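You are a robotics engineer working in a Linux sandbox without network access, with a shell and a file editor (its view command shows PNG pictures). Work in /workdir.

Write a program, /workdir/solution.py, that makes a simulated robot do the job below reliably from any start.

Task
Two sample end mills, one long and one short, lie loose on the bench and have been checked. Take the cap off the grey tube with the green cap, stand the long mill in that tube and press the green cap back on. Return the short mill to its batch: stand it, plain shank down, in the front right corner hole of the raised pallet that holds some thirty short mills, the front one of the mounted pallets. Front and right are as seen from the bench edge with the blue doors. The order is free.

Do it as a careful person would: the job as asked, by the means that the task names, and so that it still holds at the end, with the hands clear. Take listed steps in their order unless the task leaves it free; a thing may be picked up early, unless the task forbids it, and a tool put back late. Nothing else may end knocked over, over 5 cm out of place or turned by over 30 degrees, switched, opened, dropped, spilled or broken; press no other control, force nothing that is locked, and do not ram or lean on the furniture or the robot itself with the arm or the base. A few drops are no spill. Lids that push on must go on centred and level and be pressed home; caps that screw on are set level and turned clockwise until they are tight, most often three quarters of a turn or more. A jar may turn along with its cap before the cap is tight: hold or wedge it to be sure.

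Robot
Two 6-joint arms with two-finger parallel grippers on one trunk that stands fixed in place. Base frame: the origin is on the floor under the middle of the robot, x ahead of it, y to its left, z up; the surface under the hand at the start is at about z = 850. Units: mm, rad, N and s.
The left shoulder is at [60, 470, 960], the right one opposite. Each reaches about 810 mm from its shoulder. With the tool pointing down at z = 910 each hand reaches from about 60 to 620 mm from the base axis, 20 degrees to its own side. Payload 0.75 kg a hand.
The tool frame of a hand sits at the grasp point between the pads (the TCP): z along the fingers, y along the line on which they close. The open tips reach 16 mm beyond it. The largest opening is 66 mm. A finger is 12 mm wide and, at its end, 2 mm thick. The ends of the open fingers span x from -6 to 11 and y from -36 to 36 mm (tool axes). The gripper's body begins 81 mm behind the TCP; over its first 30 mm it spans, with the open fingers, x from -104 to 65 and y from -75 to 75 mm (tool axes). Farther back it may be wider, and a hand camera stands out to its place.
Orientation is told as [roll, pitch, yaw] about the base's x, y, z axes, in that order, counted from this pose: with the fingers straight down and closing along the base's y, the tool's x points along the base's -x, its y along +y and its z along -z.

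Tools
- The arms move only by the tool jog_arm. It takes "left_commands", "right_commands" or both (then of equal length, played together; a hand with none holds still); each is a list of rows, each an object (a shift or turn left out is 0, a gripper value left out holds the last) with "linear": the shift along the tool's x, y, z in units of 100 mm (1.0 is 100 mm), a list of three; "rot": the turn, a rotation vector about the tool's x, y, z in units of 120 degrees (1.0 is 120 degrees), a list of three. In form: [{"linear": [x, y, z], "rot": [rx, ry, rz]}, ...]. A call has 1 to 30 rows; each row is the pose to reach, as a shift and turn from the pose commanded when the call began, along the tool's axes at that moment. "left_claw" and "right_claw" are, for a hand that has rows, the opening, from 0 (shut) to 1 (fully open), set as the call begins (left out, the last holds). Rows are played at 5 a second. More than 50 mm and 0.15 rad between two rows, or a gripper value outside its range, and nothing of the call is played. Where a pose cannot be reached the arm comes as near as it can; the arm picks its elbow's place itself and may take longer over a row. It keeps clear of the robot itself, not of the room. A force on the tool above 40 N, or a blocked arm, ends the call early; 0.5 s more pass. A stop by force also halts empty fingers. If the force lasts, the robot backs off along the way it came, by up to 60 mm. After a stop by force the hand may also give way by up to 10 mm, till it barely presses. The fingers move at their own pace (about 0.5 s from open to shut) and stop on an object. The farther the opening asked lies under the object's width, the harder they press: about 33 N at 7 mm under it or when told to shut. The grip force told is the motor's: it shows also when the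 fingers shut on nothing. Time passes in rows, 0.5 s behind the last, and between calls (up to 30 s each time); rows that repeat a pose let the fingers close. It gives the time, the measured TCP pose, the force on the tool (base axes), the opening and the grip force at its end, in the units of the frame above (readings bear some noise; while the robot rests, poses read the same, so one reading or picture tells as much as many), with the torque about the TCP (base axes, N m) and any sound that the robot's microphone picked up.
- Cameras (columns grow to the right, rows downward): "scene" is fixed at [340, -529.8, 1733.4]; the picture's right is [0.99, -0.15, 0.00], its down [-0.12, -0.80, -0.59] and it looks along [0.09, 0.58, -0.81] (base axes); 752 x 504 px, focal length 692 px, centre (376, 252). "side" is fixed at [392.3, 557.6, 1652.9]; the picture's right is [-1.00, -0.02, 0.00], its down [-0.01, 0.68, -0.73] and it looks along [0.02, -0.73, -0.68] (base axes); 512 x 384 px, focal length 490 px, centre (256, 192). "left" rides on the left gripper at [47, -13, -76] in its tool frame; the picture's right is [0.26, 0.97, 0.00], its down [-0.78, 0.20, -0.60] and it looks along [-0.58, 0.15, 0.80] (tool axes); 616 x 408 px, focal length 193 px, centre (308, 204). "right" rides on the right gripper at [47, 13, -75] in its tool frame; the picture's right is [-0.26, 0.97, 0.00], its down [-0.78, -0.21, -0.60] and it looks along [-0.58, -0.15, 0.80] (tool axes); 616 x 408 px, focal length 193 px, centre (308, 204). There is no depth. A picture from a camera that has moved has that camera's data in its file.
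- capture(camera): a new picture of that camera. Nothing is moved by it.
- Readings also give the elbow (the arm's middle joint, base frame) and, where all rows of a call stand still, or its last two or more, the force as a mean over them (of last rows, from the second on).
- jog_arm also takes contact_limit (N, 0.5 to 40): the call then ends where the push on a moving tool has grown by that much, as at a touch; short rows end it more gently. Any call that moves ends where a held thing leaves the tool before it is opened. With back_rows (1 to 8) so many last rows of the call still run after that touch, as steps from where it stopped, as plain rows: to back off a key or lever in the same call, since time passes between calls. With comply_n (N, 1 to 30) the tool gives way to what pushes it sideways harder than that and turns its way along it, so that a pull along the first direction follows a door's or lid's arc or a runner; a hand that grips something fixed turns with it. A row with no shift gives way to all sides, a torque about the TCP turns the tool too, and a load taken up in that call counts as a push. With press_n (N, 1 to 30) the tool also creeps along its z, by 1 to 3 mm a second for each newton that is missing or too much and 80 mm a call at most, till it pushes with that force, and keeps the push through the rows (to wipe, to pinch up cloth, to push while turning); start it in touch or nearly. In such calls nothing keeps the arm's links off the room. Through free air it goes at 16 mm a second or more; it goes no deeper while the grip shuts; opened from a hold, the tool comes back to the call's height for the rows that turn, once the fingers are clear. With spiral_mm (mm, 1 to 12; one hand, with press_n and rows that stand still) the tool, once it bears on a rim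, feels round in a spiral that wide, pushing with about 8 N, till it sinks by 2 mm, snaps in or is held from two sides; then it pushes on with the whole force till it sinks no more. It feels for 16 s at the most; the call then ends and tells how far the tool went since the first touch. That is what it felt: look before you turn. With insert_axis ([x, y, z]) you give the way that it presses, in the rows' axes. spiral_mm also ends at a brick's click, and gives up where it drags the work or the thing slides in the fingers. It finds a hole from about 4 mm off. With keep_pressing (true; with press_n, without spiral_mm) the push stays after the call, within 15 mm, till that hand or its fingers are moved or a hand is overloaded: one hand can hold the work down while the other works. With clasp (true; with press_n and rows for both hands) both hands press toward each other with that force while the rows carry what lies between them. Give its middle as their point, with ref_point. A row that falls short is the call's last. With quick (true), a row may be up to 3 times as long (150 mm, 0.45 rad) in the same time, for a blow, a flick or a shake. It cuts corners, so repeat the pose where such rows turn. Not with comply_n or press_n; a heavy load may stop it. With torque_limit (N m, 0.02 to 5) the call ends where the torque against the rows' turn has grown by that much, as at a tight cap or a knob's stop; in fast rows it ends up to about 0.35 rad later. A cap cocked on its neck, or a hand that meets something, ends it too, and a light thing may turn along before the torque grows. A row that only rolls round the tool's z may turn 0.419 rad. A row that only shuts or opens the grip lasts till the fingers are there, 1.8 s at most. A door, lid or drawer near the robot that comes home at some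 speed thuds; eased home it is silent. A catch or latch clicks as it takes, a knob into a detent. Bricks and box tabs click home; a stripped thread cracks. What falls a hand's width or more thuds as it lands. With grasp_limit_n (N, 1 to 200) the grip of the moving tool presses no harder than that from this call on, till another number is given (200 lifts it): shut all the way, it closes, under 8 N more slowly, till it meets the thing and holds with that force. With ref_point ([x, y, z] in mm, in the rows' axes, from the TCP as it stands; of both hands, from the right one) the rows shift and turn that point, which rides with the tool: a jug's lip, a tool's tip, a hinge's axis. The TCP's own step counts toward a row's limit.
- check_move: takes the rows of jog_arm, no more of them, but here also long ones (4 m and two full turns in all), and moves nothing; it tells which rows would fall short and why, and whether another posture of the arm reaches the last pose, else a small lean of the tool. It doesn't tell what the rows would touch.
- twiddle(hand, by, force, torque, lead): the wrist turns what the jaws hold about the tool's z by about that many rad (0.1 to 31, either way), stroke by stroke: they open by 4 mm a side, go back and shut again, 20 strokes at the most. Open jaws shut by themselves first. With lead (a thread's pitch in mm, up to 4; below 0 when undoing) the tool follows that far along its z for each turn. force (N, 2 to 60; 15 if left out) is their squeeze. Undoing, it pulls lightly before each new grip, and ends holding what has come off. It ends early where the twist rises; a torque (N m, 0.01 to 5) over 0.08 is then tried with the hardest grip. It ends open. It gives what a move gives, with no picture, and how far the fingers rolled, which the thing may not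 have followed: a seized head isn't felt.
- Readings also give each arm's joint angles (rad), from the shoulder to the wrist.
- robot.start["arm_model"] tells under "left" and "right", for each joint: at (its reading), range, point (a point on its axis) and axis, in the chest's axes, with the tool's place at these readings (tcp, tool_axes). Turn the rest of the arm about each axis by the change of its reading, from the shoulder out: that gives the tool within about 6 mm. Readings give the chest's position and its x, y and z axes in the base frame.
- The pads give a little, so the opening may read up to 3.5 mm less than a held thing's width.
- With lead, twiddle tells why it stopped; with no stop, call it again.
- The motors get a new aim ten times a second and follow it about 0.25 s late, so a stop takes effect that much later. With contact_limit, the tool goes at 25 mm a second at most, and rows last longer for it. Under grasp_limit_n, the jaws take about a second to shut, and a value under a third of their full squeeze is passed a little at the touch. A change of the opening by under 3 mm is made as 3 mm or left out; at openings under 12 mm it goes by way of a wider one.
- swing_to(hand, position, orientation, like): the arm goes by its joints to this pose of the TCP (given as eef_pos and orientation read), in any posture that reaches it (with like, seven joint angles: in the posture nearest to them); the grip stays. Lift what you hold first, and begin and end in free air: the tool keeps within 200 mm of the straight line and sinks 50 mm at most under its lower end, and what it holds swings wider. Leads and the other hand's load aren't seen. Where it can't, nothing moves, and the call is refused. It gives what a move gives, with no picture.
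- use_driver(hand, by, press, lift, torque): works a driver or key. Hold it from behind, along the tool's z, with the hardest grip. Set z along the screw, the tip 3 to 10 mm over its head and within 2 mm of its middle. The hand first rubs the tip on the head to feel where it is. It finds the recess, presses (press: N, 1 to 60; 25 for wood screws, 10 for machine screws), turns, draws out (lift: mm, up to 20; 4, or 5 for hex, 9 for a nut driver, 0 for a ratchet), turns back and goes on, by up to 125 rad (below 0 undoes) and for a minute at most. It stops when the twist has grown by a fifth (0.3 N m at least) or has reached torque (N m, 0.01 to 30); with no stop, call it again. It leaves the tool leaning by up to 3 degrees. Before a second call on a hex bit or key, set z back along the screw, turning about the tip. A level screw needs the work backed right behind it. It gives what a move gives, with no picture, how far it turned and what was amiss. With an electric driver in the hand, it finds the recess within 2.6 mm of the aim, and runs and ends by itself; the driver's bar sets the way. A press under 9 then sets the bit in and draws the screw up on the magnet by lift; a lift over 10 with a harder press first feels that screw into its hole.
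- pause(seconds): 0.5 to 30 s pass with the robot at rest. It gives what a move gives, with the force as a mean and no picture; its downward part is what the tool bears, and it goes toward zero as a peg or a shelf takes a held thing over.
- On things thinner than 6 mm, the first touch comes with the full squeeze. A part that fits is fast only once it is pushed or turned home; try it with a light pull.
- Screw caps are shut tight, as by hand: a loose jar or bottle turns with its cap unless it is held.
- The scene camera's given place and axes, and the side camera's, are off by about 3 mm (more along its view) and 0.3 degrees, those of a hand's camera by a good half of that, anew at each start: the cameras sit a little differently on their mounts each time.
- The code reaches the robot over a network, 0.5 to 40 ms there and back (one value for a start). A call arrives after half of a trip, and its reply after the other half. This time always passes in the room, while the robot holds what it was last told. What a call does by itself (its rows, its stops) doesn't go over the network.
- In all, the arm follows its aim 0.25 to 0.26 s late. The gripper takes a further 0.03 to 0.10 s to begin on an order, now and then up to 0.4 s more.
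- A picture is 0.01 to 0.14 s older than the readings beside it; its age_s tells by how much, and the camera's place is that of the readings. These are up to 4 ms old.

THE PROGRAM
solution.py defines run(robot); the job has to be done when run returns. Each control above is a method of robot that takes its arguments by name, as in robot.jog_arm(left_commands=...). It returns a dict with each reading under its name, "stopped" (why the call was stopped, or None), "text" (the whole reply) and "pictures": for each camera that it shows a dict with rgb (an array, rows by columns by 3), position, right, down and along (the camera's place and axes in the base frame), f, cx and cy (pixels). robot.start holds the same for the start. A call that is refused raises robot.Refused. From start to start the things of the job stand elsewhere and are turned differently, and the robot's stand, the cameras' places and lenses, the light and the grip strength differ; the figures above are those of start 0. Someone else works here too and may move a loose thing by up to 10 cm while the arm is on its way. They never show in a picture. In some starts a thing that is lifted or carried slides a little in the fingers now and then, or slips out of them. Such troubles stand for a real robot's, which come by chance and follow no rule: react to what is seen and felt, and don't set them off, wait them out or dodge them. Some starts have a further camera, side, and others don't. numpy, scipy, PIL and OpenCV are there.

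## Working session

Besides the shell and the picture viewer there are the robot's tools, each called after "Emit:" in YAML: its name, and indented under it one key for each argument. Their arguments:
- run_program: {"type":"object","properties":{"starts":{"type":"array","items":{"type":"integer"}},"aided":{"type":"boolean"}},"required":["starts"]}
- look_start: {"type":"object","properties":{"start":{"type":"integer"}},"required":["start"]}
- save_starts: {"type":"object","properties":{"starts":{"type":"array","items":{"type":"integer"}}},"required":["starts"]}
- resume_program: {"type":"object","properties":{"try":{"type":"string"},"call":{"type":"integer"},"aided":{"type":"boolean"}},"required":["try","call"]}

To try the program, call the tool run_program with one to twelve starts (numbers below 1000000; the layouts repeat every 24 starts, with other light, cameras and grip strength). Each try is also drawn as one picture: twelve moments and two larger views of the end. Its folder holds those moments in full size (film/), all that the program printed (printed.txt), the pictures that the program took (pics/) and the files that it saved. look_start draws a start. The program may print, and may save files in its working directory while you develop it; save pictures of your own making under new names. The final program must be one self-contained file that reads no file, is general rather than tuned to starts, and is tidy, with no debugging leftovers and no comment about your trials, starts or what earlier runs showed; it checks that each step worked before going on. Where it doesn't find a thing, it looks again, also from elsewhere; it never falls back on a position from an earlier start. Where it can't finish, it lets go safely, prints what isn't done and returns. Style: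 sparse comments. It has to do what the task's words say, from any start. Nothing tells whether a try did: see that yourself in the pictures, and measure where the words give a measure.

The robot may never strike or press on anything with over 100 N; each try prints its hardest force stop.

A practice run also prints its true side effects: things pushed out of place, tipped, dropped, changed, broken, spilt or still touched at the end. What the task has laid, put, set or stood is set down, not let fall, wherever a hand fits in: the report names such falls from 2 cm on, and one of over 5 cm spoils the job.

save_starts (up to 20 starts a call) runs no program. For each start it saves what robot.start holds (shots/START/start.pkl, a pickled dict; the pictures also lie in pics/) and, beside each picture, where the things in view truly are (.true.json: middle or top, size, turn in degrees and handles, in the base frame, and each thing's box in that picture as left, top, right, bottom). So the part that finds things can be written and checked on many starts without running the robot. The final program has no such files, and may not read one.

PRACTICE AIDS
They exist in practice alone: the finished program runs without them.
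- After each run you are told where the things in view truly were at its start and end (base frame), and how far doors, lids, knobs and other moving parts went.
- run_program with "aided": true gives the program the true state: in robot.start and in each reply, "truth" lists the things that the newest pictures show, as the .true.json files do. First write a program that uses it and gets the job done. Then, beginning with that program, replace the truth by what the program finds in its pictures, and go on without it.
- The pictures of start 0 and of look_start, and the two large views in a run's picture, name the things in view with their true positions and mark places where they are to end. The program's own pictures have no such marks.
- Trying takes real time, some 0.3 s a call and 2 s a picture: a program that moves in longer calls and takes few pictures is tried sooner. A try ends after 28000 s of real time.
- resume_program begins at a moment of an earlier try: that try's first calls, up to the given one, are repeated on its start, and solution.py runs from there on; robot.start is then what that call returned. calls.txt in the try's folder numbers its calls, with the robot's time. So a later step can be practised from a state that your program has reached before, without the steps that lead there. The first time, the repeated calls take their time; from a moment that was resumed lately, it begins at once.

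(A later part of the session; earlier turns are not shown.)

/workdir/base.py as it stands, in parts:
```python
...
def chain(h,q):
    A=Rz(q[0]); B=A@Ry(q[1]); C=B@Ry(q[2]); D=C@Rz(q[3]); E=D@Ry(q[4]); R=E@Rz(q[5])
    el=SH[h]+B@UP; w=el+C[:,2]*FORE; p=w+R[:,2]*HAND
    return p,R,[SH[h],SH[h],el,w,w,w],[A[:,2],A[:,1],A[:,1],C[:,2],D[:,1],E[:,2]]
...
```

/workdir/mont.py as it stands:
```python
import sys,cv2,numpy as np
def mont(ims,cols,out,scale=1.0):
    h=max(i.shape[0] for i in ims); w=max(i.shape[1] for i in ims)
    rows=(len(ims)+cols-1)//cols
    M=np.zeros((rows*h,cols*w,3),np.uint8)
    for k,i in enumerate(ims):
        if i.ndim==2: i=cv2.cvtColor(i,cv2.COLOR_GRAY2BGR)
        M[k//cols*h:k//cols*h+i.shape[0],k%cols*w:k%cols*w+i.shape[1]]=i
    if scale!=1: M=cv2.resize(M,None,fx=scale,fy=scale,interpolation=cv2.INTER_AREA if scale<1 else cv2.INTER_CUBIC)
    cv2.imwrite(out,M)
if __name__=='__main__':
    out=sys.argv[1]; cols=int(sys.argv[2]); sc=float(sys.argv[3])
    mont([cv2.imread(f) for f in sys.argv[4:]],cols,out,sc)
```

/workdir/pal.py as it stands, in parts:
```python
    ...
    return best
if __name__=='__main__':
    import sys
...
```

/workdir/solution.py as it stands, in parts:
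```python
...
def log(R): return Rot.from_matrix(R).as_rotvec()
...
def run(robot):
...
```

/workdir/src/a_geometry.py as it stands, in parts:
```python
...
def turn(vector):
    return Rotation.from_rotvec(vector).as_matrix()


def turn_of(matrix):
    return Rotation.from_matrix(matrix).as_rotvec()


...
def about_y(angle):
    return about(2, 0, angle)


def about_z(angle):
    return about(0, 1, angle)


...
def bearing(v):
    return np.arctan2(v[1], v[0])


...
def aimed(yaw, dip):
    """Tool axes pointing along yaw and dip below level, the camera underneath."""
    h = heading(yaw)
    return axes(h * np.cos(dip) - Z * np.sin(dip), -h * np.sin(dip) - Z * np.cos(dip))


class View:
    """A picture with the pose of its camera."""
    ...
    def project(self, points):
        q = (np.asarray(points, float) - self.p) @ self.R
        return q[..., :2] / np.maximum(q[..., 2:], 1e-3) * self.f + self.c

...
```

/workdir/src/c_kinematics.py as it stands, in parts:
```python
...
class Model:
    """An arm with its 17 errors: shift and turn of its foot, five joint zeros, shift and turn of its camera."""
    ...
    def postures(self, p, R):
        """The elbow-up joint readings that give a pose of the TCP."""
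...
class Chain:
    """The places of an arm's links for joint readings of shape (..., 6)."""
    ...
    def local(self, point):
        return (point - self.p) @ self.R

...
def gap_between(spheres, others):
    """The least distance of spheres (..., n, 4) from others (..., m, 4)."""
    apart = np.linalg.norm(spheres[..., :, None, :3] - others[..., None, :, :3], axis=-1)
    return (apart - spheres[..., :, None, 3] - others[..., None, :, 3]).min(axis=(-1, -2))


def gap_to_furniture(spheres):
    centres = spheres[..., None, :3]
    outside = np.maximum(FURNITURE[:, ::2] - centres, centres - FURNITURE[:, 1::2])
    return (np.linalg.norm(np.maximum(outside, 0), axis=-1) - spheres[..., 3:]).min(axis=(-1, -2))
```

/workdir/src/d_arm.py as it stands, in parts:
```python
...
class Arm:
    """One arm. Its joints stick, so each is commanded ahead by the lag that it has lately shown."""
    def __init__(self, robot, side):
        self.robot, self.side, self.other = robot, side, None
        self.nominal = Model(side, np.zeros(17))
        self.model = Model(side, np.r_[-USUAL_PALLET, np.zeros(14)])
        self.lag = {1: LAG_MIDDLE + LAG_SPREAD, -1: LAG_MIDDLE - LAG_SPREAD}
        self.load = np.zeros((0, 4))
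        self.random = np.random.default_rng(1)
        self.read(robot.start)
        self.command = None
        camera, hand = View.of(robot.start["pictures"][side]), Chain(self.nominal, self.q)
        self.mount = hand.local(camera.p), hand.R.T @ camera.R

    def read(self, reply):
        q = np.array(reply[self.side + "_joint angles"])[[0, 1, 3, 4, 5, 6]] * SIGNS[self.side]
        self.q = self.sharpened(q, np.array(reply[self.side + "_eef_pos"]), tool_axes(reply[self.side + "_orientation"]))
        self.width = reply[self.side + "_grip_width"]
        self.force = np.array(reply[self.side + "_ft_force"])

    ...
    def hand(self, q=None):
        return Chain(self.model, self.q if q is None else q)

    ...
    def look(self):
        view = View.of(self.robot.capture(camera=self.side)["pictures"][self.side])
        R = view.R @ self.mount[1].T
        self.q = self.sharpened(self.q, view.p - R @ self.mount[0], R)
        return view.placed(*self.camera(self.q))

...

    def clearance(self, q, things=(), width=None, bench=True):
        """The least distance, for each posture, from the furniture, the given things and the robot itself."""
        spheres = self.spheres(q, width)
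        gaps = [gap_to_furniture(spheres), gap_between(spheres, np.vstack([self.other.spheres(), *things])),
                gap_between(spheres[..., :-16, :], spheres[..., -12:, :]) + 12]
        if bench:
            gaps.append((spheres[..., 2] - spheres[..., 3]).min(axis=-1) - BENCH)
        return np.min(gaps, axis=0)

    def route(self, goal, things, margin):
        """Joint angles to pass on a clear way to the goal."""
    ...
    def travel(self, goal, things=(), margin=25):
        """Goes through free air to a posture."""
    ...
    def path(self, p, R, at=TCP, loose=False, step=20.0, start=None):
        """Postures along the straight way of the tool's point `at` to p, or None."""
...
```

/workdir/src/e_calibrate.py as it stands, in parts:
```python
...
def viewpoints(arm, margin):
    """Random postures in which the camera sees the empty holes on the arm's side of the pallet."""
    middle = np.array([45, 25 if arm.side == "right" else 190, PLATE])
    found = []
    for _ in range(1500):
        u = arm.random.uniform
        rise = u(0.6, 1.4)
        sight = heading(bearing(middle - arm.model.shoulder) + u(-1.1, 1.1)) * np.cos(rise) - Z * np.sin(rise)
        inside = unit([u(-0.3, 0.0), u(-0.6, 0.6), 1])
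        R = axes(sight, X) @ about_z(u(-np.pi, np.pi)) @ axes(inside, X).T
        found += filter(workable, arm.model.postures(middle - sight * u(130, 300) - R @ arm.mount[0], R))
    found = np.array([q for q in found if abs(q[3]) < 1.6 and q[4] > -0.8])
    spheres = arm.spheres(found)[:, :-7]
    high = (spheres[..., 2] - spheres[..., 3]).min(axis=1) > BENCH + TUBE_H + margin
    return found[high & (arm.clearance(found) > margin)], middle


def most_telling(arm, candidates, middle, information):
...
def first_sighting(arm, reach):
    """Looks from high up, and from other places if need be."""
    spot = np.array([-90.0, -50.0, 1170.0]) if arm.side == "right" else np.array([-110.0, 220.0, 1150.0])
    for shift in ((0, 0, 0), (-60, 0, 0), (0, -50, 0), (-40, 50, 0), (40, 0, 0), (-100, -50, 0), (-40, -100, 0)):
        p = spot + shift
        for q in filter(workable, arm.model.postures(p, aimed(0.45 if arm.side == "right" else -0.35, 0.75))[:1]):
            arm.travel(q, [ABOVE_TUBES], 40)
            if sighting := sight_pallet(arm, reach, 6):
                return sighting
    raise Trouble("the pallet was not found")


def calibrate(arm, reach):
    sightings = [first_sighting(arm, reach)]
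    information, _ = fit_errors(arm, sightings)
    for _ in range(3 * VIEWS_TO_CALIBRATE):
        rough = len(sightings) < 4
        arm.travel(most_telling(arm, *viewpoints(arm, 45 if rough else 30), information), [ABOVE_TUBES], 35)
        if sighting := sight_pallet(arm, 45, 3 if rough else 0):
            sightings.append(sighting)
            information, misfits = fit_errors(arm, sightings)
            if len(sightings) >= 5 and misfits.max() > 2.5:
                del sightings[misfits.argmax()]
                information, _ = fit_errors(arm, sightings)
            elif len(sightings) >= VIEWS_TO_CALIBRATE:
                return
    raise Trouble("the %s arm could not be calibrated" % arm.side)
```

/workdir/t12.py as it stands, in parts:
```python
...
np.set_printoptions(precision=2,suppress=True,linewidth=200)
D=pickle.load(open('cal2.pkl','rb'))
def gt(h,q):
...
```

```bash
cd /workdir; python - <<'E'
s=open('src/d_arm.py').read()
s=s.replace('''    def clearance(self, q, things=(), width=None, bench=True):
        """The least distance, for each posture, from the furniture, the given things and the robot itself."""
        spheres = self.spheres(q, width)
        gaps = [gap_to_furniture(spheres), gap_between(spheres, np.vstack([self.other.spheres(), *things])),
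                gap_between(spheres[..., :-16, :], spheres[..., -12:, :]) + 12]
        if bench:
            gaps.append((spheres[..., 2] - spheres[..., 3]).min(axis=-1) - BENCH)
        return np.min(gaps, axis=0)
''','''    def clearance(self, q, things=(), width=None):
        """The least distance, for each posture, from the furniture, the given things and the robot itself."""
        spheres = self.spheres(q, width)
        return np.min([gap_to_furniture(spheres), gap_between(spheres, np.vstack([self.other.spheres(), *things])),
                       gap_between(spheres[..., :-16, :], spheres[..., -12:, :]) + 20,
                       (spheres[..., :-7, 2] - spheres[..., :-7, 3]).min(axis=-1) - self.floor], axis=0)
''')
s=s.replace("        self.load = np.zeros((0, 4))\n","        self.load, self.floor = np.zeros((0, 4)), BENCH + TUBE_H\n")
s+='''
    def park(self, things=()):
        sign = SIGNS[self.side][0]
        self.travel(np.array([0.2 * sign, -0.35, 1.55, 0, 1.6, 0]), things, 35)
'''
open('src/d_arm.py','w').write(s)
s=open('src/e_calibrate.py').read()
s=s.replace("[ABOVE_TUBES], 40","margin=40").replace("[ABOVE_TUBES], 35","margin=35")
s=s.replace('''    spheres = arm.spheres(found)[:, :-7]
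    high = (spheres[..., 2] - spheres[..., 3]).min(axis=1) > BENCH + TUBE_H + margin
    return found[high & (arm.clearance(found) > margin)], middle''','''    return found[arm.clearance(found) > margin], middle''')
s+='''

def calibrated_arms(robot):
    left, right = Arm(robot, "left"), Arm(robot, "right")
    left.other, right.other = right, left
    left.park()
    calibrate(right, 150)
    right.park()
    left.model = Model("left", np.r_[right.model.errors[:2], np.zeros(15)])
    calibrate(left, 60)
    left.park()
    return left, right
'''
open('src/e_calibrate.py','w').write(s)
E
mkdir -p dev; cat > dev/logger.py <<'E'


# ======== development only ========
import pickle, traceback, time, base64
np.set_printoptions(precision=1, suppress=True, linewidth=200)
LOG = []; NOTES = []
class Logger:
    def __init__(s, robot):
        s.r = robot; s.start = robot.start; s.Refused = robot.Refused; s.n = 0; s.truth = {}
        s.keep('start', {}, robot.start)
    def keep(s, name, kw, rep):
        d = dict(rep); d['pictures'] = {c: {k: v for k, v in p.items() if k != 'rgb'} for c, p in rep.get('pictures', {}).items()}
        LOG.append((name, kw, d))
        for t in rep.get('truth') or []:
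            if t['name'] == 'short end mill' or (t['name'] == 'tube cap' and t['size'][0] < 30): continue
            s.truth[t['name']] = t
    def __getattr__(s, name):
        def f(**kw):
            rep = getattr(s.r, name)(**kw); s.keep(name, kw, rep); return rep
        return f
def note(tag, **kw): NOTES.append((len(LOG) - 1, tag, kw))
def say(*a): print(f'[{len(LOG)-1}]', *a)
_look = Arm.look
def _noted_look(self):
    v = _look(self); note('look', side=self.side, p=v.p, R=v.R, f=v.f, c=v.c, q=self.q, width=self.width, hand=(self.hand().p, self.hand().R), other=(self.other.hand().p, self.other.hand().R, self.other.width)); return v
Arm.look = _noted_look
def arm_state(a): return dict(errors=a.model.errors, lag=a.lag, load=a.load, floor=a.floor, command=a.command, mount=a.mount)
def checkpoint(tag, left, right, **extra):
    note('ckpt', name=tag, left=pickle.loads(pickle.dumps(arm_state(left))), right=pickle.loads(pickle.dumps(arm_state(right))), truth=dict(left.robot.truth), extra=pickle.loads(pickle.dumps(extra)))
def restore(robot, ck):
    arms = []
    for side in ('left', 'right'):
        a = Arm.__new__(Arm); st = ck[side]
        a.robot, a.side, a.nominal, a.model = robot, side, Model(side, np.zeros(17)), Model(side, st['errors'])
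        a.lag, a.load, a.floor, a.command, a.mount = st['lag'], st['load'], st['floor'], st['command'], st['mount']
        a.random = np.random.default_rng(1); a.read(ck['reply']); arms.append(a)
    arms[0].other, arms[1].other = arms[1], arms[0]
    robot.truth = {**ck['truth'], **robot.truth}
    return arms
def dev_run(robot, main):
    try: main(Logger(robot))
    except Exception: print(traceback.format_exc()[-1200:])
    finally: pickle.dump((LOG, NOTES), open('log.pkl', 'wb'))
def true_place(robot, name):
    H = robot.truth['front pallet front right hole']['top']; t = robot.truth[name]
    return np.array(t.get('centre', t.get('top'))) - [H[0], H[1], 0]
E
cat > build.py <<'E'
"""build.py [exp.py [try ckpt]]: writes solution.py; without arguments the final program."""
import sys,glob,pickle,base64
s=''.join(open(f).read() for f in sorted(glob.glob('src/*.py')))
if len(sys.argv)>1:
    s+=open('dev/logger.py').read()
    ck=None
    if len(sys.argv)>2:
        L,N=pickle.load(open(f'runs/{sys.argv[2]}/log.pkl','rb'))
        n,_,ck=[x for x in N if x[1]=='ckpt' and x[2]['name']==sys.argv[3]][-1]
        ck['reply']=[d for _,_,d in L[:n+1] if 'left_eef_pos' in d][-1] if any('left_eef_pos' in d for _,_,d in L[:n+1]) else None
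        ck['reply']={k:v for k,v in ck['reply'].items() if k.startswith(('left','right'))}
        first=[x[2]['n'] for x in N if x[1]=='first']; n+=first[0] if first else 0
        print('resume at call',n); ck['n']=n
    s+='CK = '+(f'pickle.loads(base64.b64decode({base64.b64encode(pickle.dumps(ck))!r}))\nnote("first", n=CK["n"])' if ck else 'None')+'\n'
    s+=open(sys.argv[1]).read()+'\n\ndef run(robot):\n    dev_run(robot, main)\n'
open('solution.py','w').write(s)
compile(s,'solution.py','exec')
E
cat > lib.py <<'E'
import glob,pickle,json,sys,os,time
for _f in sorted(glob.glob('/workdir/src/*.py')): exec(compile(open(_f).read(),_f,'exec'))
from mont import mont
np.set_printoptions(precision=1,suppress=True,linewidth=200)
class Try:
    def __init__(s,name):
        s.dir=glob.glob(f'/workdir/runs/{name}*')[0]; s.L,s.N=pickle.load(open(s.dir+'/log.pkl','rb'))
        f=[x[2]['n'] for x in s.N if x[1]=='first']; s.first=f[0] if f else 0
        s.looks={n:k for n,t,k in s.N if t=='look'}
    def rgb(s,n,side):
        for m in (n+s.first,n):
            f=f'{s.dir}/pics/{m:03d}_{side}.png'
            if os.path.exists(f): return cv2.imread(f)[...,::-1].copy()
        raise FileNotFoundError(f)
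    def view(s,n):
        k=s.looks[n]; return View(s.rgb(n,k['side']),k['p'],k['R'],k['f'],k['c'])
    def notes(s,tag): return [(n,k) for n,t,k in s.N if t==tag]
def big(v,k=2): return cv2.resize(np.ascontiguousarray(v.rgb[...,::-1]),None,fx=k,fy=k,interpolation=cv2.INTER_CUBIC)
def dots(im,v,P,k=2,col=(0,255,0),r=1):
    for u in np.atleast_2d(v.project(P)).reshape(-1,2):
        if np.abs(u).max()<1e4: cv2.circle(im,tuple(np.round(((u+.5)*k-.5)*8).astype(int)),r*8 if r else 4,col,-1,cv2.LINE_AA,3)
    return im
def around(im,v,P,k,w,h):
    u=(v.project(P)+.5)*k; x=int(np.clip(u[0]-w/2,0,max(im.shape[1]-w,0))); y=int(np.clip(u[1]-h/2,0,max(im.shape[0]-h,0))); return im[y:y+h,x:x+w]
E
cat > dev/x1.py <<'E'
_fit=fit_errors
def fit_errors(arm,s):
    r=_fit(arm,s); note('fit',side=arm.side,s=list(s),e=arm.model.errors,m=r[1]); return r
def main(robot):
    t=time.process_time()
    left,right=calibrated_arms(robot)
    for a in (right,left):
        e=a.model.errors; k=[k for _,t_,k in NOTES if t_=='fit' and k['side']==a.side][-1]
        say(a.side,e[:3],np.degrees(e[3:11]),e[11:14],'misfit',k['m'],'looks',sum(1 for _,t_,k in NOTES if t_=='look' and k['side']==a.side))
    say('cpu',time.process_time()-t,'clock',LOG[-1][2]['clock'])
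    for a,y in ((right,0),(left,230)):
        q=a.model.postures(np.array([-260.,y,1090]),aimed(0.3*SIGNS[a.side][0],1.3))[0]; a.travel(q); a.look()
        a.park()
    checkpoint('cal',left,right)
E
python build.py dev/x1.py; cat > t17.py <<'E'
from lib import *
class Mock:
    def __init__(s): s.start=pickle.load(open('shots/0/start.pkl','rb'))
r=Mock(); l,rt=Arm(r,'left'),Arm(r,'right'); l.other,rt.other=rt,l
print(l.q,rt.q,l.mount[0],l.clearance(l.q),rt.clearance(rt.q))
for a in (l,rt):
    g=np.array([0.2*SIGNS[a.side][0],-0.35,1.55,0,1.6,0]); print(a.route(g,(),35),a.hand(g).p,a.clearance(g)); a.q=g
for a in (l,rt):
    t=time.time(); c,m=viewpoints(a,45); print(len(c),time.time()-t); q=most_telling(a,c,m,np.eye(17)); print(q,time.time()-t, a.route(q,(),35),time.time()-t)
    spot = np.array([-90.0, -50.0, 1170.0]) if a.side == "right" else np.array([-110.0, 220.0, 1150.0])
    q=a.model.postures(spot, aimed(0.45 if a.side == "right" else -0.35, 0.75))[0]; print(np.round(q,2),a.clearance(q))
E
python t17.py
```

```text
[-1.   0.3  0.8 -0.   2.  -1. ] [1.  0.2 0.9 0.  2.  1. ] [ 46.9 -13.3 -75.5] 28.43213476552009 31.671775079913658
[array([-0.2, -0.3,  1.6,  0. ,  1.6,  0. ])] [-277.4  517.5 1182.7] 84.13794006407703
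[array([ 0.2, -0.3,  1.6,  0. ,  1.6,  0. ])] [-277.4 -303.5 1182.7] 84.13794006407703
43 0.1997368335723877
[-0.6  0.3  1.3 -0.3  0.6  2.2] 0.26881933212280273 [array([-0.5, -0.1,  1.5, -0.1,  1.1,  1.7]), array([-0.6,  0.3,  1.3, -0.3,  0.6,  2.2])] 0.29749488830566406
[-0.8  0.3  1.   0.3  1.  -0.5] 32.69059454390125
141 0.18047857284545898
[ 0.6  0.7  0.5 -0.2  1.2  0.7] 0.27642154693603516 [array([ 0.4,  0.1,  1.1, -0.1,  1.3,  0.4]), array([ 0.6,  0.7,  0.5, -0.2,  1.2,  0.7])] 0.28814148902893066
[ 0.6  0.3  1.1 -0.1  1.   0.2] 131.51489387035423
```

```bash
cd /workdir; sed -i 's/np.array(\[-110.0, 220.0, 1150.0\])/np.array([-120.0, 170.0, 1130.0])/; s/0.45 if arm.side == "right" else -0.35, 0.75/0.45 if arm.side == "right" else -0.2, 0.7/; s/for _ in range(1500)/for _ in range(2500)/' src/e_calibrate.py; python build.py dev/x1.py
```

```text
(no output)
```

Emit:
run_program:
  starts: [0,3,7]
  aided: true

```text
start 0: the program ran to its end; ended at 72 s after 57 calls; force stops 0; side effects: none; picture: runs/006_start0/film.png
truly, at the start (base frame, mm): long tool tube middle [453.0, 51.0, 917.0], turned -138.0 degrees; long sample mill middle [341.0, 100.0, 855.0], turned -90.0 degrees; tube top [453.0, 51.0, 854.0], turned -138.0 degrees; short sample mill middle [361.0, -170.0, 855.0], turned -90.0 degrees; front pallet front right hole top [631.0, -157.0, 977.0], turned -90.0 degrees; tube cap middle [453.0, 51.0, 980.0], turned -138.0 degrees; short end mill middle [631.0, -96.0, 1021.0], turned 157.0 degrees; short end mill middle [631.0, -77.0, 1021.0], turned -108.0 degrees; short end mill middle [631.0, -57.0, 1021.0], turned 136.0 degrees; short end mill middle [651.0, -96.0, 1021.0], turned -174.0 degrees; short end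 mill middle [651.0, -77.0, 1021.0], turned 79.0 degrees; short end mill middle [651.0, -56.0, 1021.0], turned 82.0 degrees; short end mill middle [671.0, -96.0, 1021.0], turned -128.0 degrees; short end mill middle [671.0, -76.0, 1021.0], turned 44.0 degrees; short end mill middle [671.0, -57.0, 1021.0], turned 147.0 degrees
truly, at the end (base frame, mm): long tool tube middle [453.0, 51.0, 917.0], turned -138.0 degrees; long sample mill middle [341.0, 100.0, 855.0], turned -90.0 degrees; tube top [453.0, 51.0, 854.0], turned -138.0 degrees; short sample mill middle [361.0, -170.0, 855.0], turned -90.0 degrees; front pallet front right hole top [631.0, -157.0, 977.0], turned -90.0 degrees; tube cap middle [453.0, 51.0, 980.0], turned -138.0 degrees; short end mill middle [631.0, -57.0, 1021.0], turned 136.0 degrees; short end mill middle [631.0, -77.0, 1021.0], turned -108.0 degrees; short end mill middle [651.0, -56.0, 1021.0], turned 82.0 degrees; short end mill middle [631.0, -96.0, 1021.0], turned 157.0 degrees; short end mill middle [651.0, -77.0, 1021.0], turned 79.0 degrees; short end mill middle [671.0, -57.0, 1021.0], turned 147.0 degrees; short end mill middle [651.0, -96.0, 1021.0], turned -174.0 degrees; short end mill middle [671.0, -76.0, 1021.0], turned 44.0 degrees; short end mill middle [671.0, -96.0, 1021.0], turned -128.0 degrees; short end mill middle [691.0, -57.0, 1021.0], turned 86.0 degrees
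truly, parts that move: measure key slides from 0 (shut) to 4 (open) mm: -0 at the start, -0 to -0 on the way, -0 at the end; gauge probe slides from 0 (shut) to 80 (open) mm: 0 at the start, 0 to 0 on the way, 0 at the end
Traceback (most recent call last):
  File "solution.py", line 727, in dev_run
    try: main(Logger(robot))
         ~~~~^^^^^^^^^^^^^^^
  File "solution.py", line 739, in main
    left,right=calibrated_arms(robot)
               ~~~~~~~~~~~~~~~^^^^^^^
  File "solution.py", line 684, in calibrated_arms
    calibrate(left, 60)
    ~~~~~~~~~^^^^^^^^^^
  File "solution.py", line 665, in calibrate
    arm.travel(most_telling(arm, *viewpoints(arm, 45 if rough else 30), information), margin=35)
    ~~~~~~~~~~^^^^^^^^^^^^^^^^^^^^^^^^^^^^^^^^^^^^^^^^^^^^^^^^^^^^^^^^^^^^^^^^^^^^^^^^^^^^^^^^^^
  File "solution.py", line 505, in travel
    for via in self.route(goal, things, margin):
               ~~~~~~~~~~^^^^^^^^^^^^^^^^^^^^^^
  File "solution.py", line 487, in route
    raise Trouble("no clear way for the %s arm" % self.side)
<run_path>.Trouble: no clear way for the left arm

start 3: the program ran to its end; ended at 109 s after 84 calls; force stops 0; side effects: none; picture: runs/006_start3/film.png
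truly, at the start (base frame, mm): long tool tube middle [396.0, 20.0, 917.0], turned -120.0 degrees; long sample mill middle [341.0, 150.0, 855.0], turned -90.0 degrees; tube top [396.0, 20.0, 854.0], turned -120.0 degrees; short sample mill middle [360.0, -120.0, 855.0], turned -90.0 degrees; front pallet front right hole top [631.0, -107.0, 977.0], turned -90.0 degrees; tube cap middle [396.0, 20.0, 980.0], turned -120.0 degrees; short end mill middle [631.0, -47.0, 1021.0], turned 157.0 degrees; short end mill middle [631.0, -27.0, 1021.0], turned -108.0 degrees; short end mill middle [631.0, -7.0, 1021.0], turned 136.0 degrees; short end mill middle [651.0, -46.0, 1021.0], turned -174.0 degrees; short end mill middle [651.0, -27.0, 1021.0], turned 79.0 degrees; short end mill middle [651.0, -7.0, 1021.0], turned 82.0 degrees; short end mill middle [671.0, -47.0, 1021.0], turned -128.0 degrees; short end mill middle [671.0, -27.0, 1021.0], turned 44.0 degrees; short end mill middle [671.0, -7.0, 1021.0], turned 147.0 degrees; short end mill middle [691.0, -67.0, 1021.0], turned 159.0 degrees
truly, at the end (base frame, mm): long tool tube middle [396.0, 20.0, 917.0], turned -120.0 degrees; long sample mill middle [341.0, 150.0, 855.0], turned -90.0 degrees; tube top [396.0, 20.0, 854.0], turned -120.0 degrees; short sample mill middle [360.0, -120.0, 855.0], turned -90.0 degrees; front pallet front right hole top [631.0, -107.0, 977.0], turned -90.0 degrees; short end mill middle [631.0, -7.0, 1021.0], turned 136.0 degrees; short end mill middle [631.0, -27.0, 1021.0], turned -108.0 degrees; short end mill middle [651.0, -7.0, 1021.0], turned 82.0 degrees; short end mill middle [631.0, -47.0, 1021.0], turned 157.0 degrees; short end mill middle [651.0, -27.0, 1021.0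], turned 79.0 degrees; short end mill middle [671.0, -7.0, 1021.0], turned 147.0 degrees; short end mill middle [651.0, -46.0, 1021.0], turned -174.0 degrees; short end mill middle [671.0, -27.0, 1021.0], turned 44.0 degrees; tube cap middle [396.0, 20.0, 980.0], turned -120.0 degrees; short end mill middle [691.0, -7.0, 1021.0], turned 86.0 degrees; short end mill middle [671.0, -47.0, 1021.0], turned -128.0 degrees
truly, parts that move: measure key slides from 0 (shut) to 4 (open) mm: -0 at the start, -0 to -0 on the way, -0 at the end; gauge probe slides from 0 (shut) to 80 (open) mm: 0 at the start, 0 to 0 on the way, 0 at the end
Traceback (most recent call last):
  File "solution.py", line 727, in dev_run
    try: main(Logger(robot))
         ~~~~^^^^^^^^^^^^^^^
  File "solution.py", line 739, in main
    left,right=calibrated_arms(robot)
               ~~~~~~~~~~~~~~~^^^^^^^
  File "solution.py", line 684, in calibrated_arms
    calibrate(left, 60)
    ~~~~~~~~~^^^^^^^^^^
  File "solution.py", line 665, in calibrate
    arm.travel(most_telling(arm, *viewpoints(arm, 45 if rough else 30), information), margin=35)
    ~~~~~~~~~~^^^^^^^^^^^^^^^^^^^^^^^^^^^^^^^^^^^^^^^^^^^^^^^^^^^^^^^^^^^^^^^^^^^^^^^^^^^^^^^^^^
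  File "solution.py", line 505, in travel
    for via in self.route(goal, things, margin):
               ~~~~~~~~~~^^^^^^^^^^^^^^^^^^^^^^
  File "solution.py", line 487, in route
    raise Trouble("no clear way for the %s arm" % self.side)
<run_path>.Trouble: no clear way for the left arm

start 7: the program ran to its end; ended at 67 s after 55 calls; force stops 0; side effects: none; picture: runs/006_start7/film.png
truly, at the start (base frame, mm): long tool tube middle [384.0, -17.0, 917.0], turned -22.0 degrees; long sample mill middle [391.0, 150.0, 855.0], turned -90.0 degrees; tube top [384.0, -17.0, 854.0], turned -22.0 degrees; short sample mill middle [410.0, -120.0, 855.0], turned -90.0 degrees; front pallet front right hole top [681.0, -107.0, 977.0], turned -90.0 degrees; tube cap middle [384.0, -17.0, 980.0], turned -22.0 degrees; short end mill middle [681.0, -47.0, 1021.0], turned 157.0 degrees; short end mill middle [681.0, -27.0, 1021.0], turned -108.0 degrees; short end mill middle [681.0, -7.0, 1021.0], turned 136.0 degrees
truly, at the end (base frame, mm): long tool tube middle [384.0, -17.0, 917.0], turned -22.0 degrees; long sample mill middle [391.0, 150.0, 855.0], turned -90.0 degrees; tube top [384.0, -17.0, 854.0], turned -22.0 degrees; short sample mill middle [410.0, -120.0, 855.0], turned -90.0 degrees; front pallet front right hole top [681.0, -107.0, 977.0], turned -90.0 degrees; short end mill middle [681.0, -7.0, 1021.0], turned 136.0 degrees; short end mill middle [681.0, -27.0, 1021.0], turned -108.0 degrees; short end mill middle [701.0, -7.0, 1021.0], turned 82.0 degrees; short end mill middle [681.0, -47.0, 1021.0], turned 157.0 degrees; short end mill middle [701.0, -27.0, 1021.0], turned 79.0 degrees; short end mill middle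 [721.0, -7.0, 1021.0], turned 147.0 degrees; short end mill middle [701.0, -46.0, 1021.0], turned -174.0 degrees; short end mill middle [721.0, -27.0, 1021.0], turned 44.0 degrees; short end mill middle [741.0, -7.0, 1021.0], turned 86.0 degrees; short end mill middle [721.0, -47.0, 1021.0], turned -128.0 degrees; short end mill middle [741.0, -27.0, 1021.0], turned 167.0 degrees
truly, parts that move: measure key slides from 0 (shut) to 4 (open) mm: -0 at the start, -0 to -0 on the way, -0 at the end; axis carriage slides from 0 (shut) to 490 (open) mm: 0 at the start, 0 to 0 on the way, 0 at the end; gauge probe slides from 0 (shut) to 80 (open) mm: 0 at the start, 0 to 0 on the way, 0 at the end
Traceback (most recent call last):
  File "solution.py", line 727, in dev_run
    try: main(Logger(robot))
         ~~~~^^^^^^^^^^^^^^^
  File "solution.py", line 739, in main
    left,right=calibrated_arms(robot)
               ~~~~~~~~~~~~~~~^^^^^^^
  File "solution.py", line 684, in calibrated_arms
    calibrate(left, 60)
    ~~~~~~~~~^^^^^^^^^^
  File "solution.py", line 665, in calibrate
    arm.travel(most_telling(arm, *viewpoints(arm, 45 if rough else 30), information), margin=35)
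    ~~~~~~~~~~^^^^^^^^^^^^^^^^^^^^^^^^^^^^^^^^^^^^^^^^^^^^^^^^^^^^^^^^^^^^^^^^^^^^^^^^^^^^^^^^^^
  File "solution.py", line 505, in travel
    for via in self.route(goal, things, margin):
               ~~~~~~~~~~^^^^^^^^^^^^^^^^^^^^^^
  File "solution.py", line 487, in route
    raise Trouble("no clear way for the %s arm" % self.side)
<run_path>.Trouble: no clear way for the left arm
```

```bash
cd /workdir; cat > t18.py <<'E'
from lib import *
for name in sys.argv[1:]:
    T=Try(name)
    for side in ('right','left'):
        F=[k for n,k in T.notes('fit') if k['side']==side]
        if not F: continue
        e=F[-1]['e']; print(name,side,e[:3],np.degrees(e[3:11]),e[11:14],'misfit',F[-1]['m'],'looks',sum(k['side']==side for k in T.looks.values()))
        print('   holes-dist',[int(np.linalg.norm(s[1]-s[3])) for s in F[-1]['s']])
T=Try(sys.argv[1]); c=0
for n,kw,d in T.L[:30]:
    if 'clock' in d: print(n[:5],round(d['clock']-c,1),end=' '); c=d['clock']
E
python t18.py 006_start0 006_start3 006_start7
```

```text
006_start0 right [-625.   156.2   -0.3] [-0.  -0.1 -0.1  0.   0.3  0.1  1.3 -1. ] [ 1.3  0.3 -4.1] misfit [0.5 0.7 0.6 0.3 0.5 0.4 0.4 0.5 0.6] looks 10
   holes-dist [307, 223, 277, 271, 235, 227, 178, 211, 230]
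006_start0 left [-649.4  151.6   -0.8] [-0.1  0.1  2.7 -0.  -0.2 -4.6 -1.9 -1.5] [0.1 0.  0.2] misfit [0.] looks 1
   holes-dist [285]
006_start3 right [-648.8  106.6    1.6] [-0.5  0.9  1.4  0.4 -1.6 -4.1 -3.6 -0.4] [-0.6  0.9 -2. ] misfit [1.9 1.5 1.9 2.4 2.  2.  1.3 1.9 2.1] looks 22
   holes-dist [331, 215, 297, 253, 187, 248, 289, 259, 210]
006_start3 left [-634.3  108.5    0.3] [-0.1  0.   1.1 -0.2 -0.1 -2.9  0.5 -0.5] [-0.  -0.  -0.1] misfit [0.] looks 1
   holes-dist [271]
006_start7 right [-685.7  106.8    1.2] [ 0.1  0.6 -0.6 -0.3 -0.3  1.2 -0.5  4.4] [ 0.4 -0.3 -0.9] misfit [0.7 1.  0.6 0.6 0.3 0.8 0.8 0.8 1.1] looks 15
   holes-dist [347, 238, 262, 223, 288, 288, 209, 282, 303]
006_start7 left [-670.8  115.8    0.4] [ 0.  -0.  -1.5  0.   0.1  1.   1.1  0.6] [-0.   0.  -0.1] misfit [0.] looks 1
   holes-dist [277]
start 0.0 swing 1.1 swing 1.0 swing 1.0 swing 1.4 swing 1.3 swing 3.5 swing 1.4 swing 1.2 swing 1.2 swing 2.9 swing 1.5 swing 1.4 swing 1.4 swing 1.4 swing 1.3 swing 3.0 swing 1.6 swing 2.3 swing 1.3 swing 1.3 swing 3.1 swing 1.3 swing 1.2 swing 1.3 
```

View /workdir/runs/006_start3/film.png

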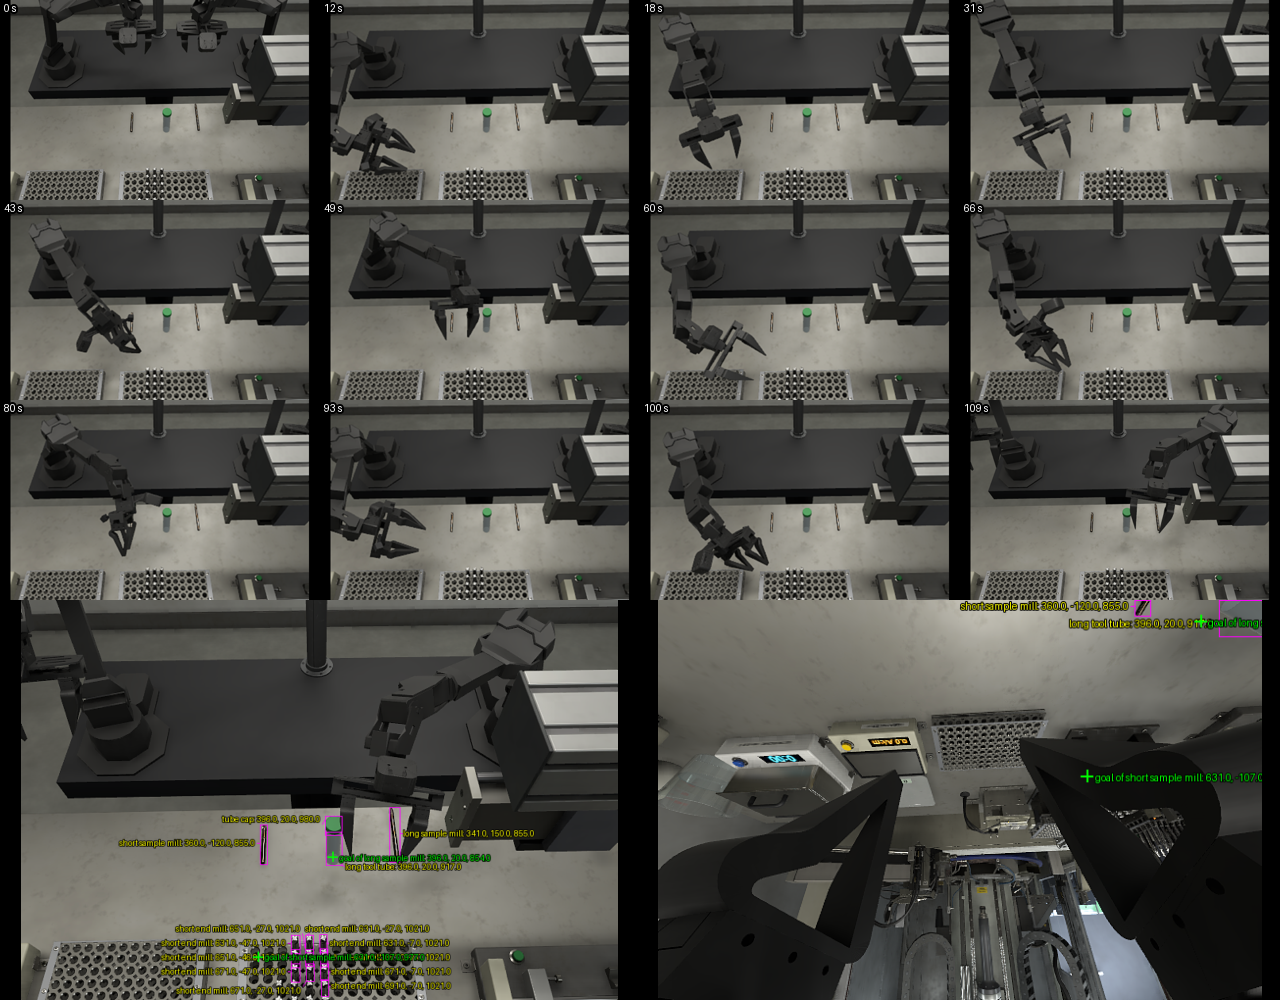

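```bash
cd /workdir; cat > t19.py <<'E'
from lib import *
import base
np.set_printoptions(precision=2,suppress=True,linewidth=200)
D=pickle.load(open('cal2.pkl','rb')); S={}
for d in D: S.setdefault((d['s'],d['h']),[]).append((d['q'],d['p']+PLATE*Z,d['R'],d['holes'].mean(0)+PLATE*Z))
M={}
for d in D:
    c=Chain(Model(d['h'],np.zeros(17)),d['q']); M[d['s'],d['h']]=(c.local(d['cp']),c.R.T@d['cR'])
for s in (0,3):
    T=Try(f'006_start{s}'); seen={}
    for n,k in T.notes('fit'):
        if k['side']=='right':
            for x in k['s']: seen[x[0].tobytes()]=x
    S[s,'right']+=list(seen.values())
pickle.dump((S,M),open('cal3.pkl','wb'))
def gt(h,q):
    p,R,P,A=base.chain(h,q)
    ms=[((P[1]+P[2])/2,0.8,2),((P[2]+P[3])/2,0.7,3),(P[3]+R[:,2]*90-R[:,0]*10,0.8,6)]
    return np.array([sum(np.cross(c-P[j],[0,0,-9.81*m])@A[j] for c,m,k in ms if j<k)/1000 for j in range(6)])
groups=dict(L1=3,L2=3,L3=3,L4=3,L5=3,T1=3,T2=3,T3=3,T4=3,T5=3,scale=6,flex=4,sin=6,cos=6,sign=3,tilt=2,bz=1)
def make(key):
    ss=S[key]; h=key[1]; q=np.array([s[0] for s in ss]); G=np.array([gt(h,x) for x in q]); qm=q.mean(0)
    Pm=np.array([s[1] for s in ss]); Rm=np.array([s[2] for s in ss]); mid=np.array([s[3] for s in ss]); far=np.linalg.norm(mid-Pm,axis=1)[:,None]/200
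    def res(x,P):
        g=lambda n: P.get(n,np.zeros(groups[n]))
        a=q+np.radians(x[2:8]+g('scale')*(q-qm)+G*np.r_[0,g('flex'),0]+g('sin')*np.sin(q)+g('cos')*np.cos(q)+np.sign(G)*np.r_[0,0,0,g('sign')])
        t=lambda n: turn(np.radians(g(n)))
        R=turn(np.radians(np.r_[g('tilt'),0]))@about_z(a[:,0]); p=SHOULDER[h]+np.r_[x[:2]-[631,-107],g('bz')]+R@g('L1')
        R=R@t('T1')@about_y(a[:,1]); p=p+R@(UPPER_ARM+g('L2')); R=R@t('T2')@about_y(a[:,2]); p=p+R@(g('L3')+Z*150)
        R=R@t('T3')@about_z(a[:,3]); p=p+R@(g('L4')+Z*150); R=R@t('T4')@about_y(a[:,4]); p=p+R@(g('L5')+Z*HAND); R=R@t('T5')@about_z(a[:,5])
        p=p+R@(M[key][0]+x[8:11]); R=R@turn(np.radians(x[11:14]))@M[key][1]
        e1=(np.einsum('ni,nij->nj',mid-p,R)-np.einsum('ni,nij->nj',mid-Pm,Rm))/(0.3+far*[.1,.1,.4])
        return np.c_[e1,turn_of(np.swapaxes(Rm,1,2)@R)/(0.001+0.001*far)]
    return res
def fit(key,use,res):
    n=14+sum(groups[u] for u in use)
    def split(x):
        P={};i=14
        for u in use: P[u]=x[i:i+groups[u]]; i+=groups[u]
        return P
    pri=np.r_[.001,.001,[.05]*6,[.3]*3,[4]*3,[.05]*(n-14)]
    r=least_squares(lambda x:np.r_[res(x,split(x)).ravel(),x*pri],np.zeros(n))
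    return np.sqrt((res(r.x,split(r.x))**2).mean()),r.x,split(r.x)
if __name__=='__main__':
  for key in [(3,'right'),(0,'right'),(6,'left'),(1,'left')]:
    res=make(key); use=[]; r=fit(key,use,res); print(key,len(S[key]),r[0],r[1])
    for it in range(4):
        o=sorted((fit(key,use+[u],res)[0],u) for u in groups if u not in use); use.append(o[0][1]); r=fit(key,use,res)
        print('  ',[(u,round(float(e),2)) for e,u in o[:4]],r[1][:11],r[2])
E
time python t19.py
```

```text
(3, 'right') 29 2.095336074579453 [-17.1   -0.62   1.49   1.08  -1.38  -4.16  -3.66  -0.45  -0.14   1.28  -1.54   0.06  -0.06  -0.01]
   [('sin', 1.95), ('cos', 1.95), ('tilt', 1.97), ('scale', 1.97)] [-16.97  -0.37   1.71   1.24  -1.2   -4.09  -3.8   -0.54  -0.21   1.29  -2.18] {'sin': array([-0.52, -0.29, -0.25, -0.32,  0.12,  0.19])}
   [('cos', 1.82), ('scale', 1.86), ('L1', 1.89), ('sign', 1.89)] [-17.15  -0.36   3.95   0.92  -0.58  -4.54  -4.56  -0.53  -0.09   1.21  -1.95] {'sin': array([-1.49, -0.16, -0.87, -0.19,  0.75,  0.11]), 'cos': array([-2.11,  0.31, -0.34,  0.63,  0.57,  0.13])}
   [('scale', 1.61), ('L3', 1.73), ('L1', 1.74), ('flex', 1.76)] [-16.54  -0.61   3.68   1.04  -0.14  -4.65  -5.45  -0.57  -0.24   1.28  -1.6 ] {'sin': array([14.37, 15.79,  4.64,  0.09, 12.11,  0.33]), 'cos': array([ -9.07,  -7.32, -10.18,   0.59, -13.63,   0.  ]), 'scale': array([-17.01, -17.49, -10.89,  -0.21, -17.43,  -0.14])}
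   [('L3', 1.54), ('L1', 1.56), ('T3', 1.56), ('sign', 1.57)] [-17.88   1.05   3.49   1.37  -0.55  -4.58  -5.56  -0.62  -0.26   1.22  -0.75] {'sin': array([12.99, 12.48,  4.05, -0.04, 11.24,  0.32]), 'cos': array([ -8.22,  -5.87,  -8.57,   0.59, -12.39,  -0.01]), 'scale': array([-15.44, -13.72,  -9.03,  -0.14, -16.11,  -0.15]), 'L3': array([-2.73, -2.3 , -0.97])}
(0, 'right') 25 1.1003146301607156 [ 5.32 49.83 -0.16 -0.03  0.28  0.19  1.35 -1.12  0.78  0.69 -3.43  0.12 -0.24 -0.  ]
   [('cos', 0.98), ('T3', 1.03), ('scale', 1.03), ('sin', 1.03)] [ 5.69 50.07 -0.2  -0.49  0.29  0.02  1.37 -1.13  0.75  0.65 -3.72] {'cos': array([ 0.03,  0.47,  0.14,  0.23, -0.13,  0.03])}
   [('scale', 0.94), ('L3', 0.95), ('sin', 0.95), ('L4', 0.96)] [ 5.77 49.84 -0.98 -1.54  0.82  0.07  1.34 -1.09  0.76  0.59 -3.12] {'cos': array([ 0.99,  1.59, -0.86,  0.12,  0.12,  0.05]), 'scale': array([ 0.6 ,  0.58, -0.75, -0.02,  0.12, -0.  ])}
   [('sin', 0.85), ('L3', 0.89), ('L4', 0.89), ('L1', 0.9)] [ 5.85 49.67 -1.28 -1.39  0.42  0.08  2.49 -1.08  0.74  0.62 -3.27] {'cos': array([-1.31,  2.71, -1.38,  0.09,  1.32,  0.02]), 'scale': array([-4.66,  3.61, -1.55,  0.13,  2.12, -0.02]), 'sin': array([ 4.8 , -2.72,  0.91, -0.15, -2.13,  0.02])}
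   [('L3', 0.8), ('T3', 0.82), ('L2', 0.82), ('L1', 0.82)] [ 3.64 47.27 -1.13 -2.14  0.94  0.03  2.1  -1.06  0.78  0.57 -2.34] {'cos': array([-1.49,  4.72, -3.  ,  0.14,  1.28,  0.01]), 'scale': array([-4.91,  6.8 , -3.39,  0.33,  1.72, -0.02]), 'sin': array([ 4.81, -5.36,  1.59, -0.41, -1.72,  0.02]), 'L3': array([-0.4 ,  1.08,  2.83])}
(6, 'left') 16 0.7623504336484138 [ -0.6  -43.8    1.53  -0.06  -0.28  -5.27  -0.03   0.99   0.54  -1.02   1.01   0.08  -0.08   0.  ]
   [('tilt', 0.45), ('scale', 0.59), ('T5', 0.6), ('cos', 0.61)] [ -2.6  -45.55   1.61  -0.23  -0.51  -4.94   0.     1.25  -0.03  -1.12   0.92] {'tilt': array([-0.21,  0.58])}
   [('scale', 0.4), ('cos', 0.4), ('sin', 0.41), ('L1', 0.42)] [ -2.21 -45.08   1.6    0.06  -0.56  -4.98  -0.01   1.22  -0.04  -1.11   0.45] {'tilt': array([-0.32,  0.38]), 'scale': array([-0.19, -0.08,  0.  , -0.06,  0.06,  0.04])}
   [('flex', 0.35), ('L4', 0.36), ('L1', 0.38), ('T2', 0.38)] [ -2.36 -45.19   1.65   2.1   -2.72  -5.    -0.08   1.28  -0.1   -1.02   0.88] {'tilt': array([-0.51,  0.07]), 'scale': array([-0.22,  1.11,  0.02,  0.01,  0.32,  0.05]), 'flex': array([-0.26,  0.59,  0.28,  0.1 ])}
   [('cos', 0.32), ('sin', 0.33), ('L4', 0.34), ('sign', 0.34)] [ -2.63 -45.23   2.32   2.04  -3.67  -5.15  -0.15   1.33  -0.23  -1.07   0.96] {'tilt': array([-0.58,  0.04]), 'scale': array([ 0.48,  2.61, -0.54,  0.09,  0.52,  0.01]), 'flex': array([-0.45,  0.9 ,  0.25,  0.09]), 'cos': array([-0.96,  1.64, -0.62,  0.2 ,  0.21, -0.04])}
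(1, 'left') 16 0.43730197596099746 [ 53.79 -45.33   1.12  -0.21   0.04  -4.12   0.94   0.71  -0.45  -1.07  -3.76   0.24  -0.1    0.01]
   [('tilt', 0.37), ('T1', 0.4), ('T2', 0.41), ('scale', 0.41)] [ 51.8  -45.97   1.21  -0.12  -0.22  -3.97   0.95   0.88  -0.24  -1.06  -3.83] {'tilt': array([-0.14,  0.28])}
   [('flex', 0.34), ('T2', 0.34), ('cos', 0.34), ('sin', 0.35)] [ 52.51 -46.56   1.21  -0.1    0.17  -3.91   1.01   0.88  -0.24  -0.98  -3.77] {'tilt': array([-0.32,  0.1 ]), 'flex': array([ 0.01, -0.05,  0.22, -0.16])}
   [('L5', 0.31), ('T5', 0.31), ('cos', 0.33), ('T2', 0.33)] [ 53.21 -47.38   1.24  -0.     0.98  -3.87   0.95   0.89  -0.06  -1.2   -0.14] {'tilt': array([-0.31,  0.19]), 'flex': array([ 0.  , -0.29,  0.12, -0.12]), 'L5': array([ 1.3 , -0.3 , -5.07])}
   [('sin', 0.3), ('scale', 0.3), ('cos', 0.3), ('T2', 0.31)] [ 53.09 -47.51   1.32   0.38   0.71  -3.87   0.93   0.89  -0.08  -1.29  -0.15] {'tilt': array([-0.21,  0.35]), 'flex': array([-0.1 , -0.24, -0.28, -0.08]), 'L5': array([ 1.57, -0.48, -5.23]), 'sin': array([ 0.1 ,  0.55,  0.01, -0.19,  0.03, -0.04])}
real	0m15.532s
user	0m15.621s
sys	0m0.064s
```

```bash
cd /workdir; cat > t20.py <<'E'
exec(open('t19.py').read().split("if __name__")[0])
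key=(3,'right'); res=make(key); r=fit(key,['tilt','bz'],res); e=res(r[1],r[2])
np.set_printoptions(precision=1,suppress=True,linewidth=200)
for s,x in zip(S[key],e):
    d=s[3]-s[1]; print(np.degrees(s[0]).round(),x,int(np.linalg.norm(d)),'elev',int(np.degrees(np.arcsin(-d[2]/np.linalg.norm(d)))),'az',int(np.degrees(bearing(d))),'px',(lambda u:(u[:2]/u[2]*193).round())(d@s[2]))
E
python t20.py
```

```text
[16. 11. 84. 44. 47. 57.] [ 0.2  2.4 -1.5 -0.5  1.6  0.1] 308 elev 31 az 39 px [  28. -113.]
[ 10.  12.  93.  70.  55. 103.] [ 0.4  1.4  0.3 -0.9  1.3 -1.1] 309 elev 26 az 59 px [  20. -160.]
[ 25.  22.  62.  31.  59. 144.] [ 1.9  0.8  0.4  0.2  0.4 -0.7] 268 elev 44 az 47 px [  27. -139.]
[ 30.  22.  53.   8.  79. 117.] [-0.2  1.1 -0.  -0.9  1.1  0.6] 284 elev 44 az 17 px [  85. -142.]
[26. 15. 68. 21. 46.  9.] [ 2.3  1.1  0.5  1.6 -0.3 -0.6] 309 elev 31 az 40 px [   4. -138.]
[33. 16. 69. 18. 27. 36.] [ 2.7  0.9  1.   1.2 -1.8  0.3] 320 elev 36 az 22 px [ -99. -122.]
[ 29.   3.  95.  30.  35. 100.] [ 1.   1.6  0.5 -0.  -1.4 -1.3] 322 elev 29 az 29 px [  63. -121.]
[ 18.  22.  64.  34.  50. 109.] [ 2.3  0.3  0.1  0.5  1.1 -0.9] 284 elev 42 az 55 px [ -38. -116.]
[ 21.  12.  76.  21.  41. 128.] [ 1.8  0.5  0.2 -0.6 -0.3 -0.6] 337 elev 38 az 55 px [ -75. -135.]
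[ 36.  12.  84. -21.  17.  99.] [-1.4 -2.8 -0.8 -1.4 -0.7  0.9] 284 elev 32 az 18 px [-57. -95.]
[ 36.  18.  79.  -4.  41. 152.] [ 1.6  1.1  0.8 -0.3  0.2  0.1] 224 elev 33 az 9 px [  87. -144.]
[ 36.  15.  68. -19.  43. 110.] [ 0.9  0.   0.6  1.2 -0.9  0.9] 302 elev 43 az 12 px [ -55. -103.]
[ 28.  19.  55.  -7.  62. 156.] [0.3 1.3 0.8 0.5 0.1 0.6] 308 elev 51 az 47 px [ -96. -122.]
[ 19.  25.  46.  12.  59. 117.] [ 0.9  0.3 -0.3 -1.4  0.4  0. ] 311 elev 53 az 49 px [ -88. -107.]
[25. 29. 45. 20. 62. 65.] [ 0.2  2.3  0.5  1.5  0.5 -0.2] 294 elev 40 az 37 px [  -1. -119.]
[22. 26. 41. 15. 71. 73.] [ 0.6  2.  -1.4 -3.1  2.4  0.9] 309 elev 48 az 33 px [ -19. -124.]
[36. 14. 64. -9. 53. 12.] [ 4.6 -5.  -0.7 -1.3  1.6 -1.1] 331 elev 31 az 36 px [  45. -134.]
[  7.  42.  37.  67.  80. 171.] [-3.9  3.2  0.1 -0.  -4.7  4.3] 254 elev 35 az 82 px [  42. -109.]
[  45.   29.   66.  -64.   56. -166.] [ 2.  -4.3  1.6  1.4 -0.1 -2.5] 215 elev 42 az 1 px [-80. -93.]
[ 39.   8.  92. -72.  18. -30.] [ 2.4 -4.2  0.3 -1.1 -2.5  3.2] 297 elev 33 az 38 px [ 79. -88.]
[19. 29. 74. 86. 21. 36.] [-1.7  2.8  2.4  4.  -0.1  3.3] 192 elev 38 az 48 px [-87. -87.]
[18. 31. 54. 53. 42. 25.] [ 1.9 -3.   0.4  0.4  2.8 -4.8] 253 elev 39 az 43 px [ -83. -117.]
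[ 14.  39.  50.  63.  70. 133.] [-1.5 -3.1 -0.9 -1.  -1.8  2.1] 187 elev 42 az 67 px [  62. -113.]
[  34.   38.   33.   -8.   85. -110.] [-6.4  3.2 -2.9  1.5  3.1  3.9] 265 elev 35 az 46 px [-103.  -62.]
[ 41.  36.  39. -27.  64. -44.] [-0.3 -0.1  1.6  0.9 -1.6  1.7] 248 elev 34 az 43 px [ 45. -37.]
[ 16.  48.  31.  37.  64. 145.] [-4.6  2.3 -0.5 -0.6  2.8 -0.3] 200 elev 38 az 81 px [-67. -91.]
[ 10.  38.  38.  69.  84. 166.] [ 3.6 -1.8  0.6 -0.4 -2.6 -0.5] 289 elev 38 az 77 px [  74. -143.]
[ 8. 43. 35. 61. 70. 29.] [-4.7 -3.1 -1.6 -0.8  3.  -1.5] 259 elev 35 az 56 px [-33. -90.]
[22. 44. 29. 32. 67. 34.] [-5.  -0.9 -2.  -1.9  1.6 -0.8] 210 elev 37 az 37 px [ -5. -79.]
```

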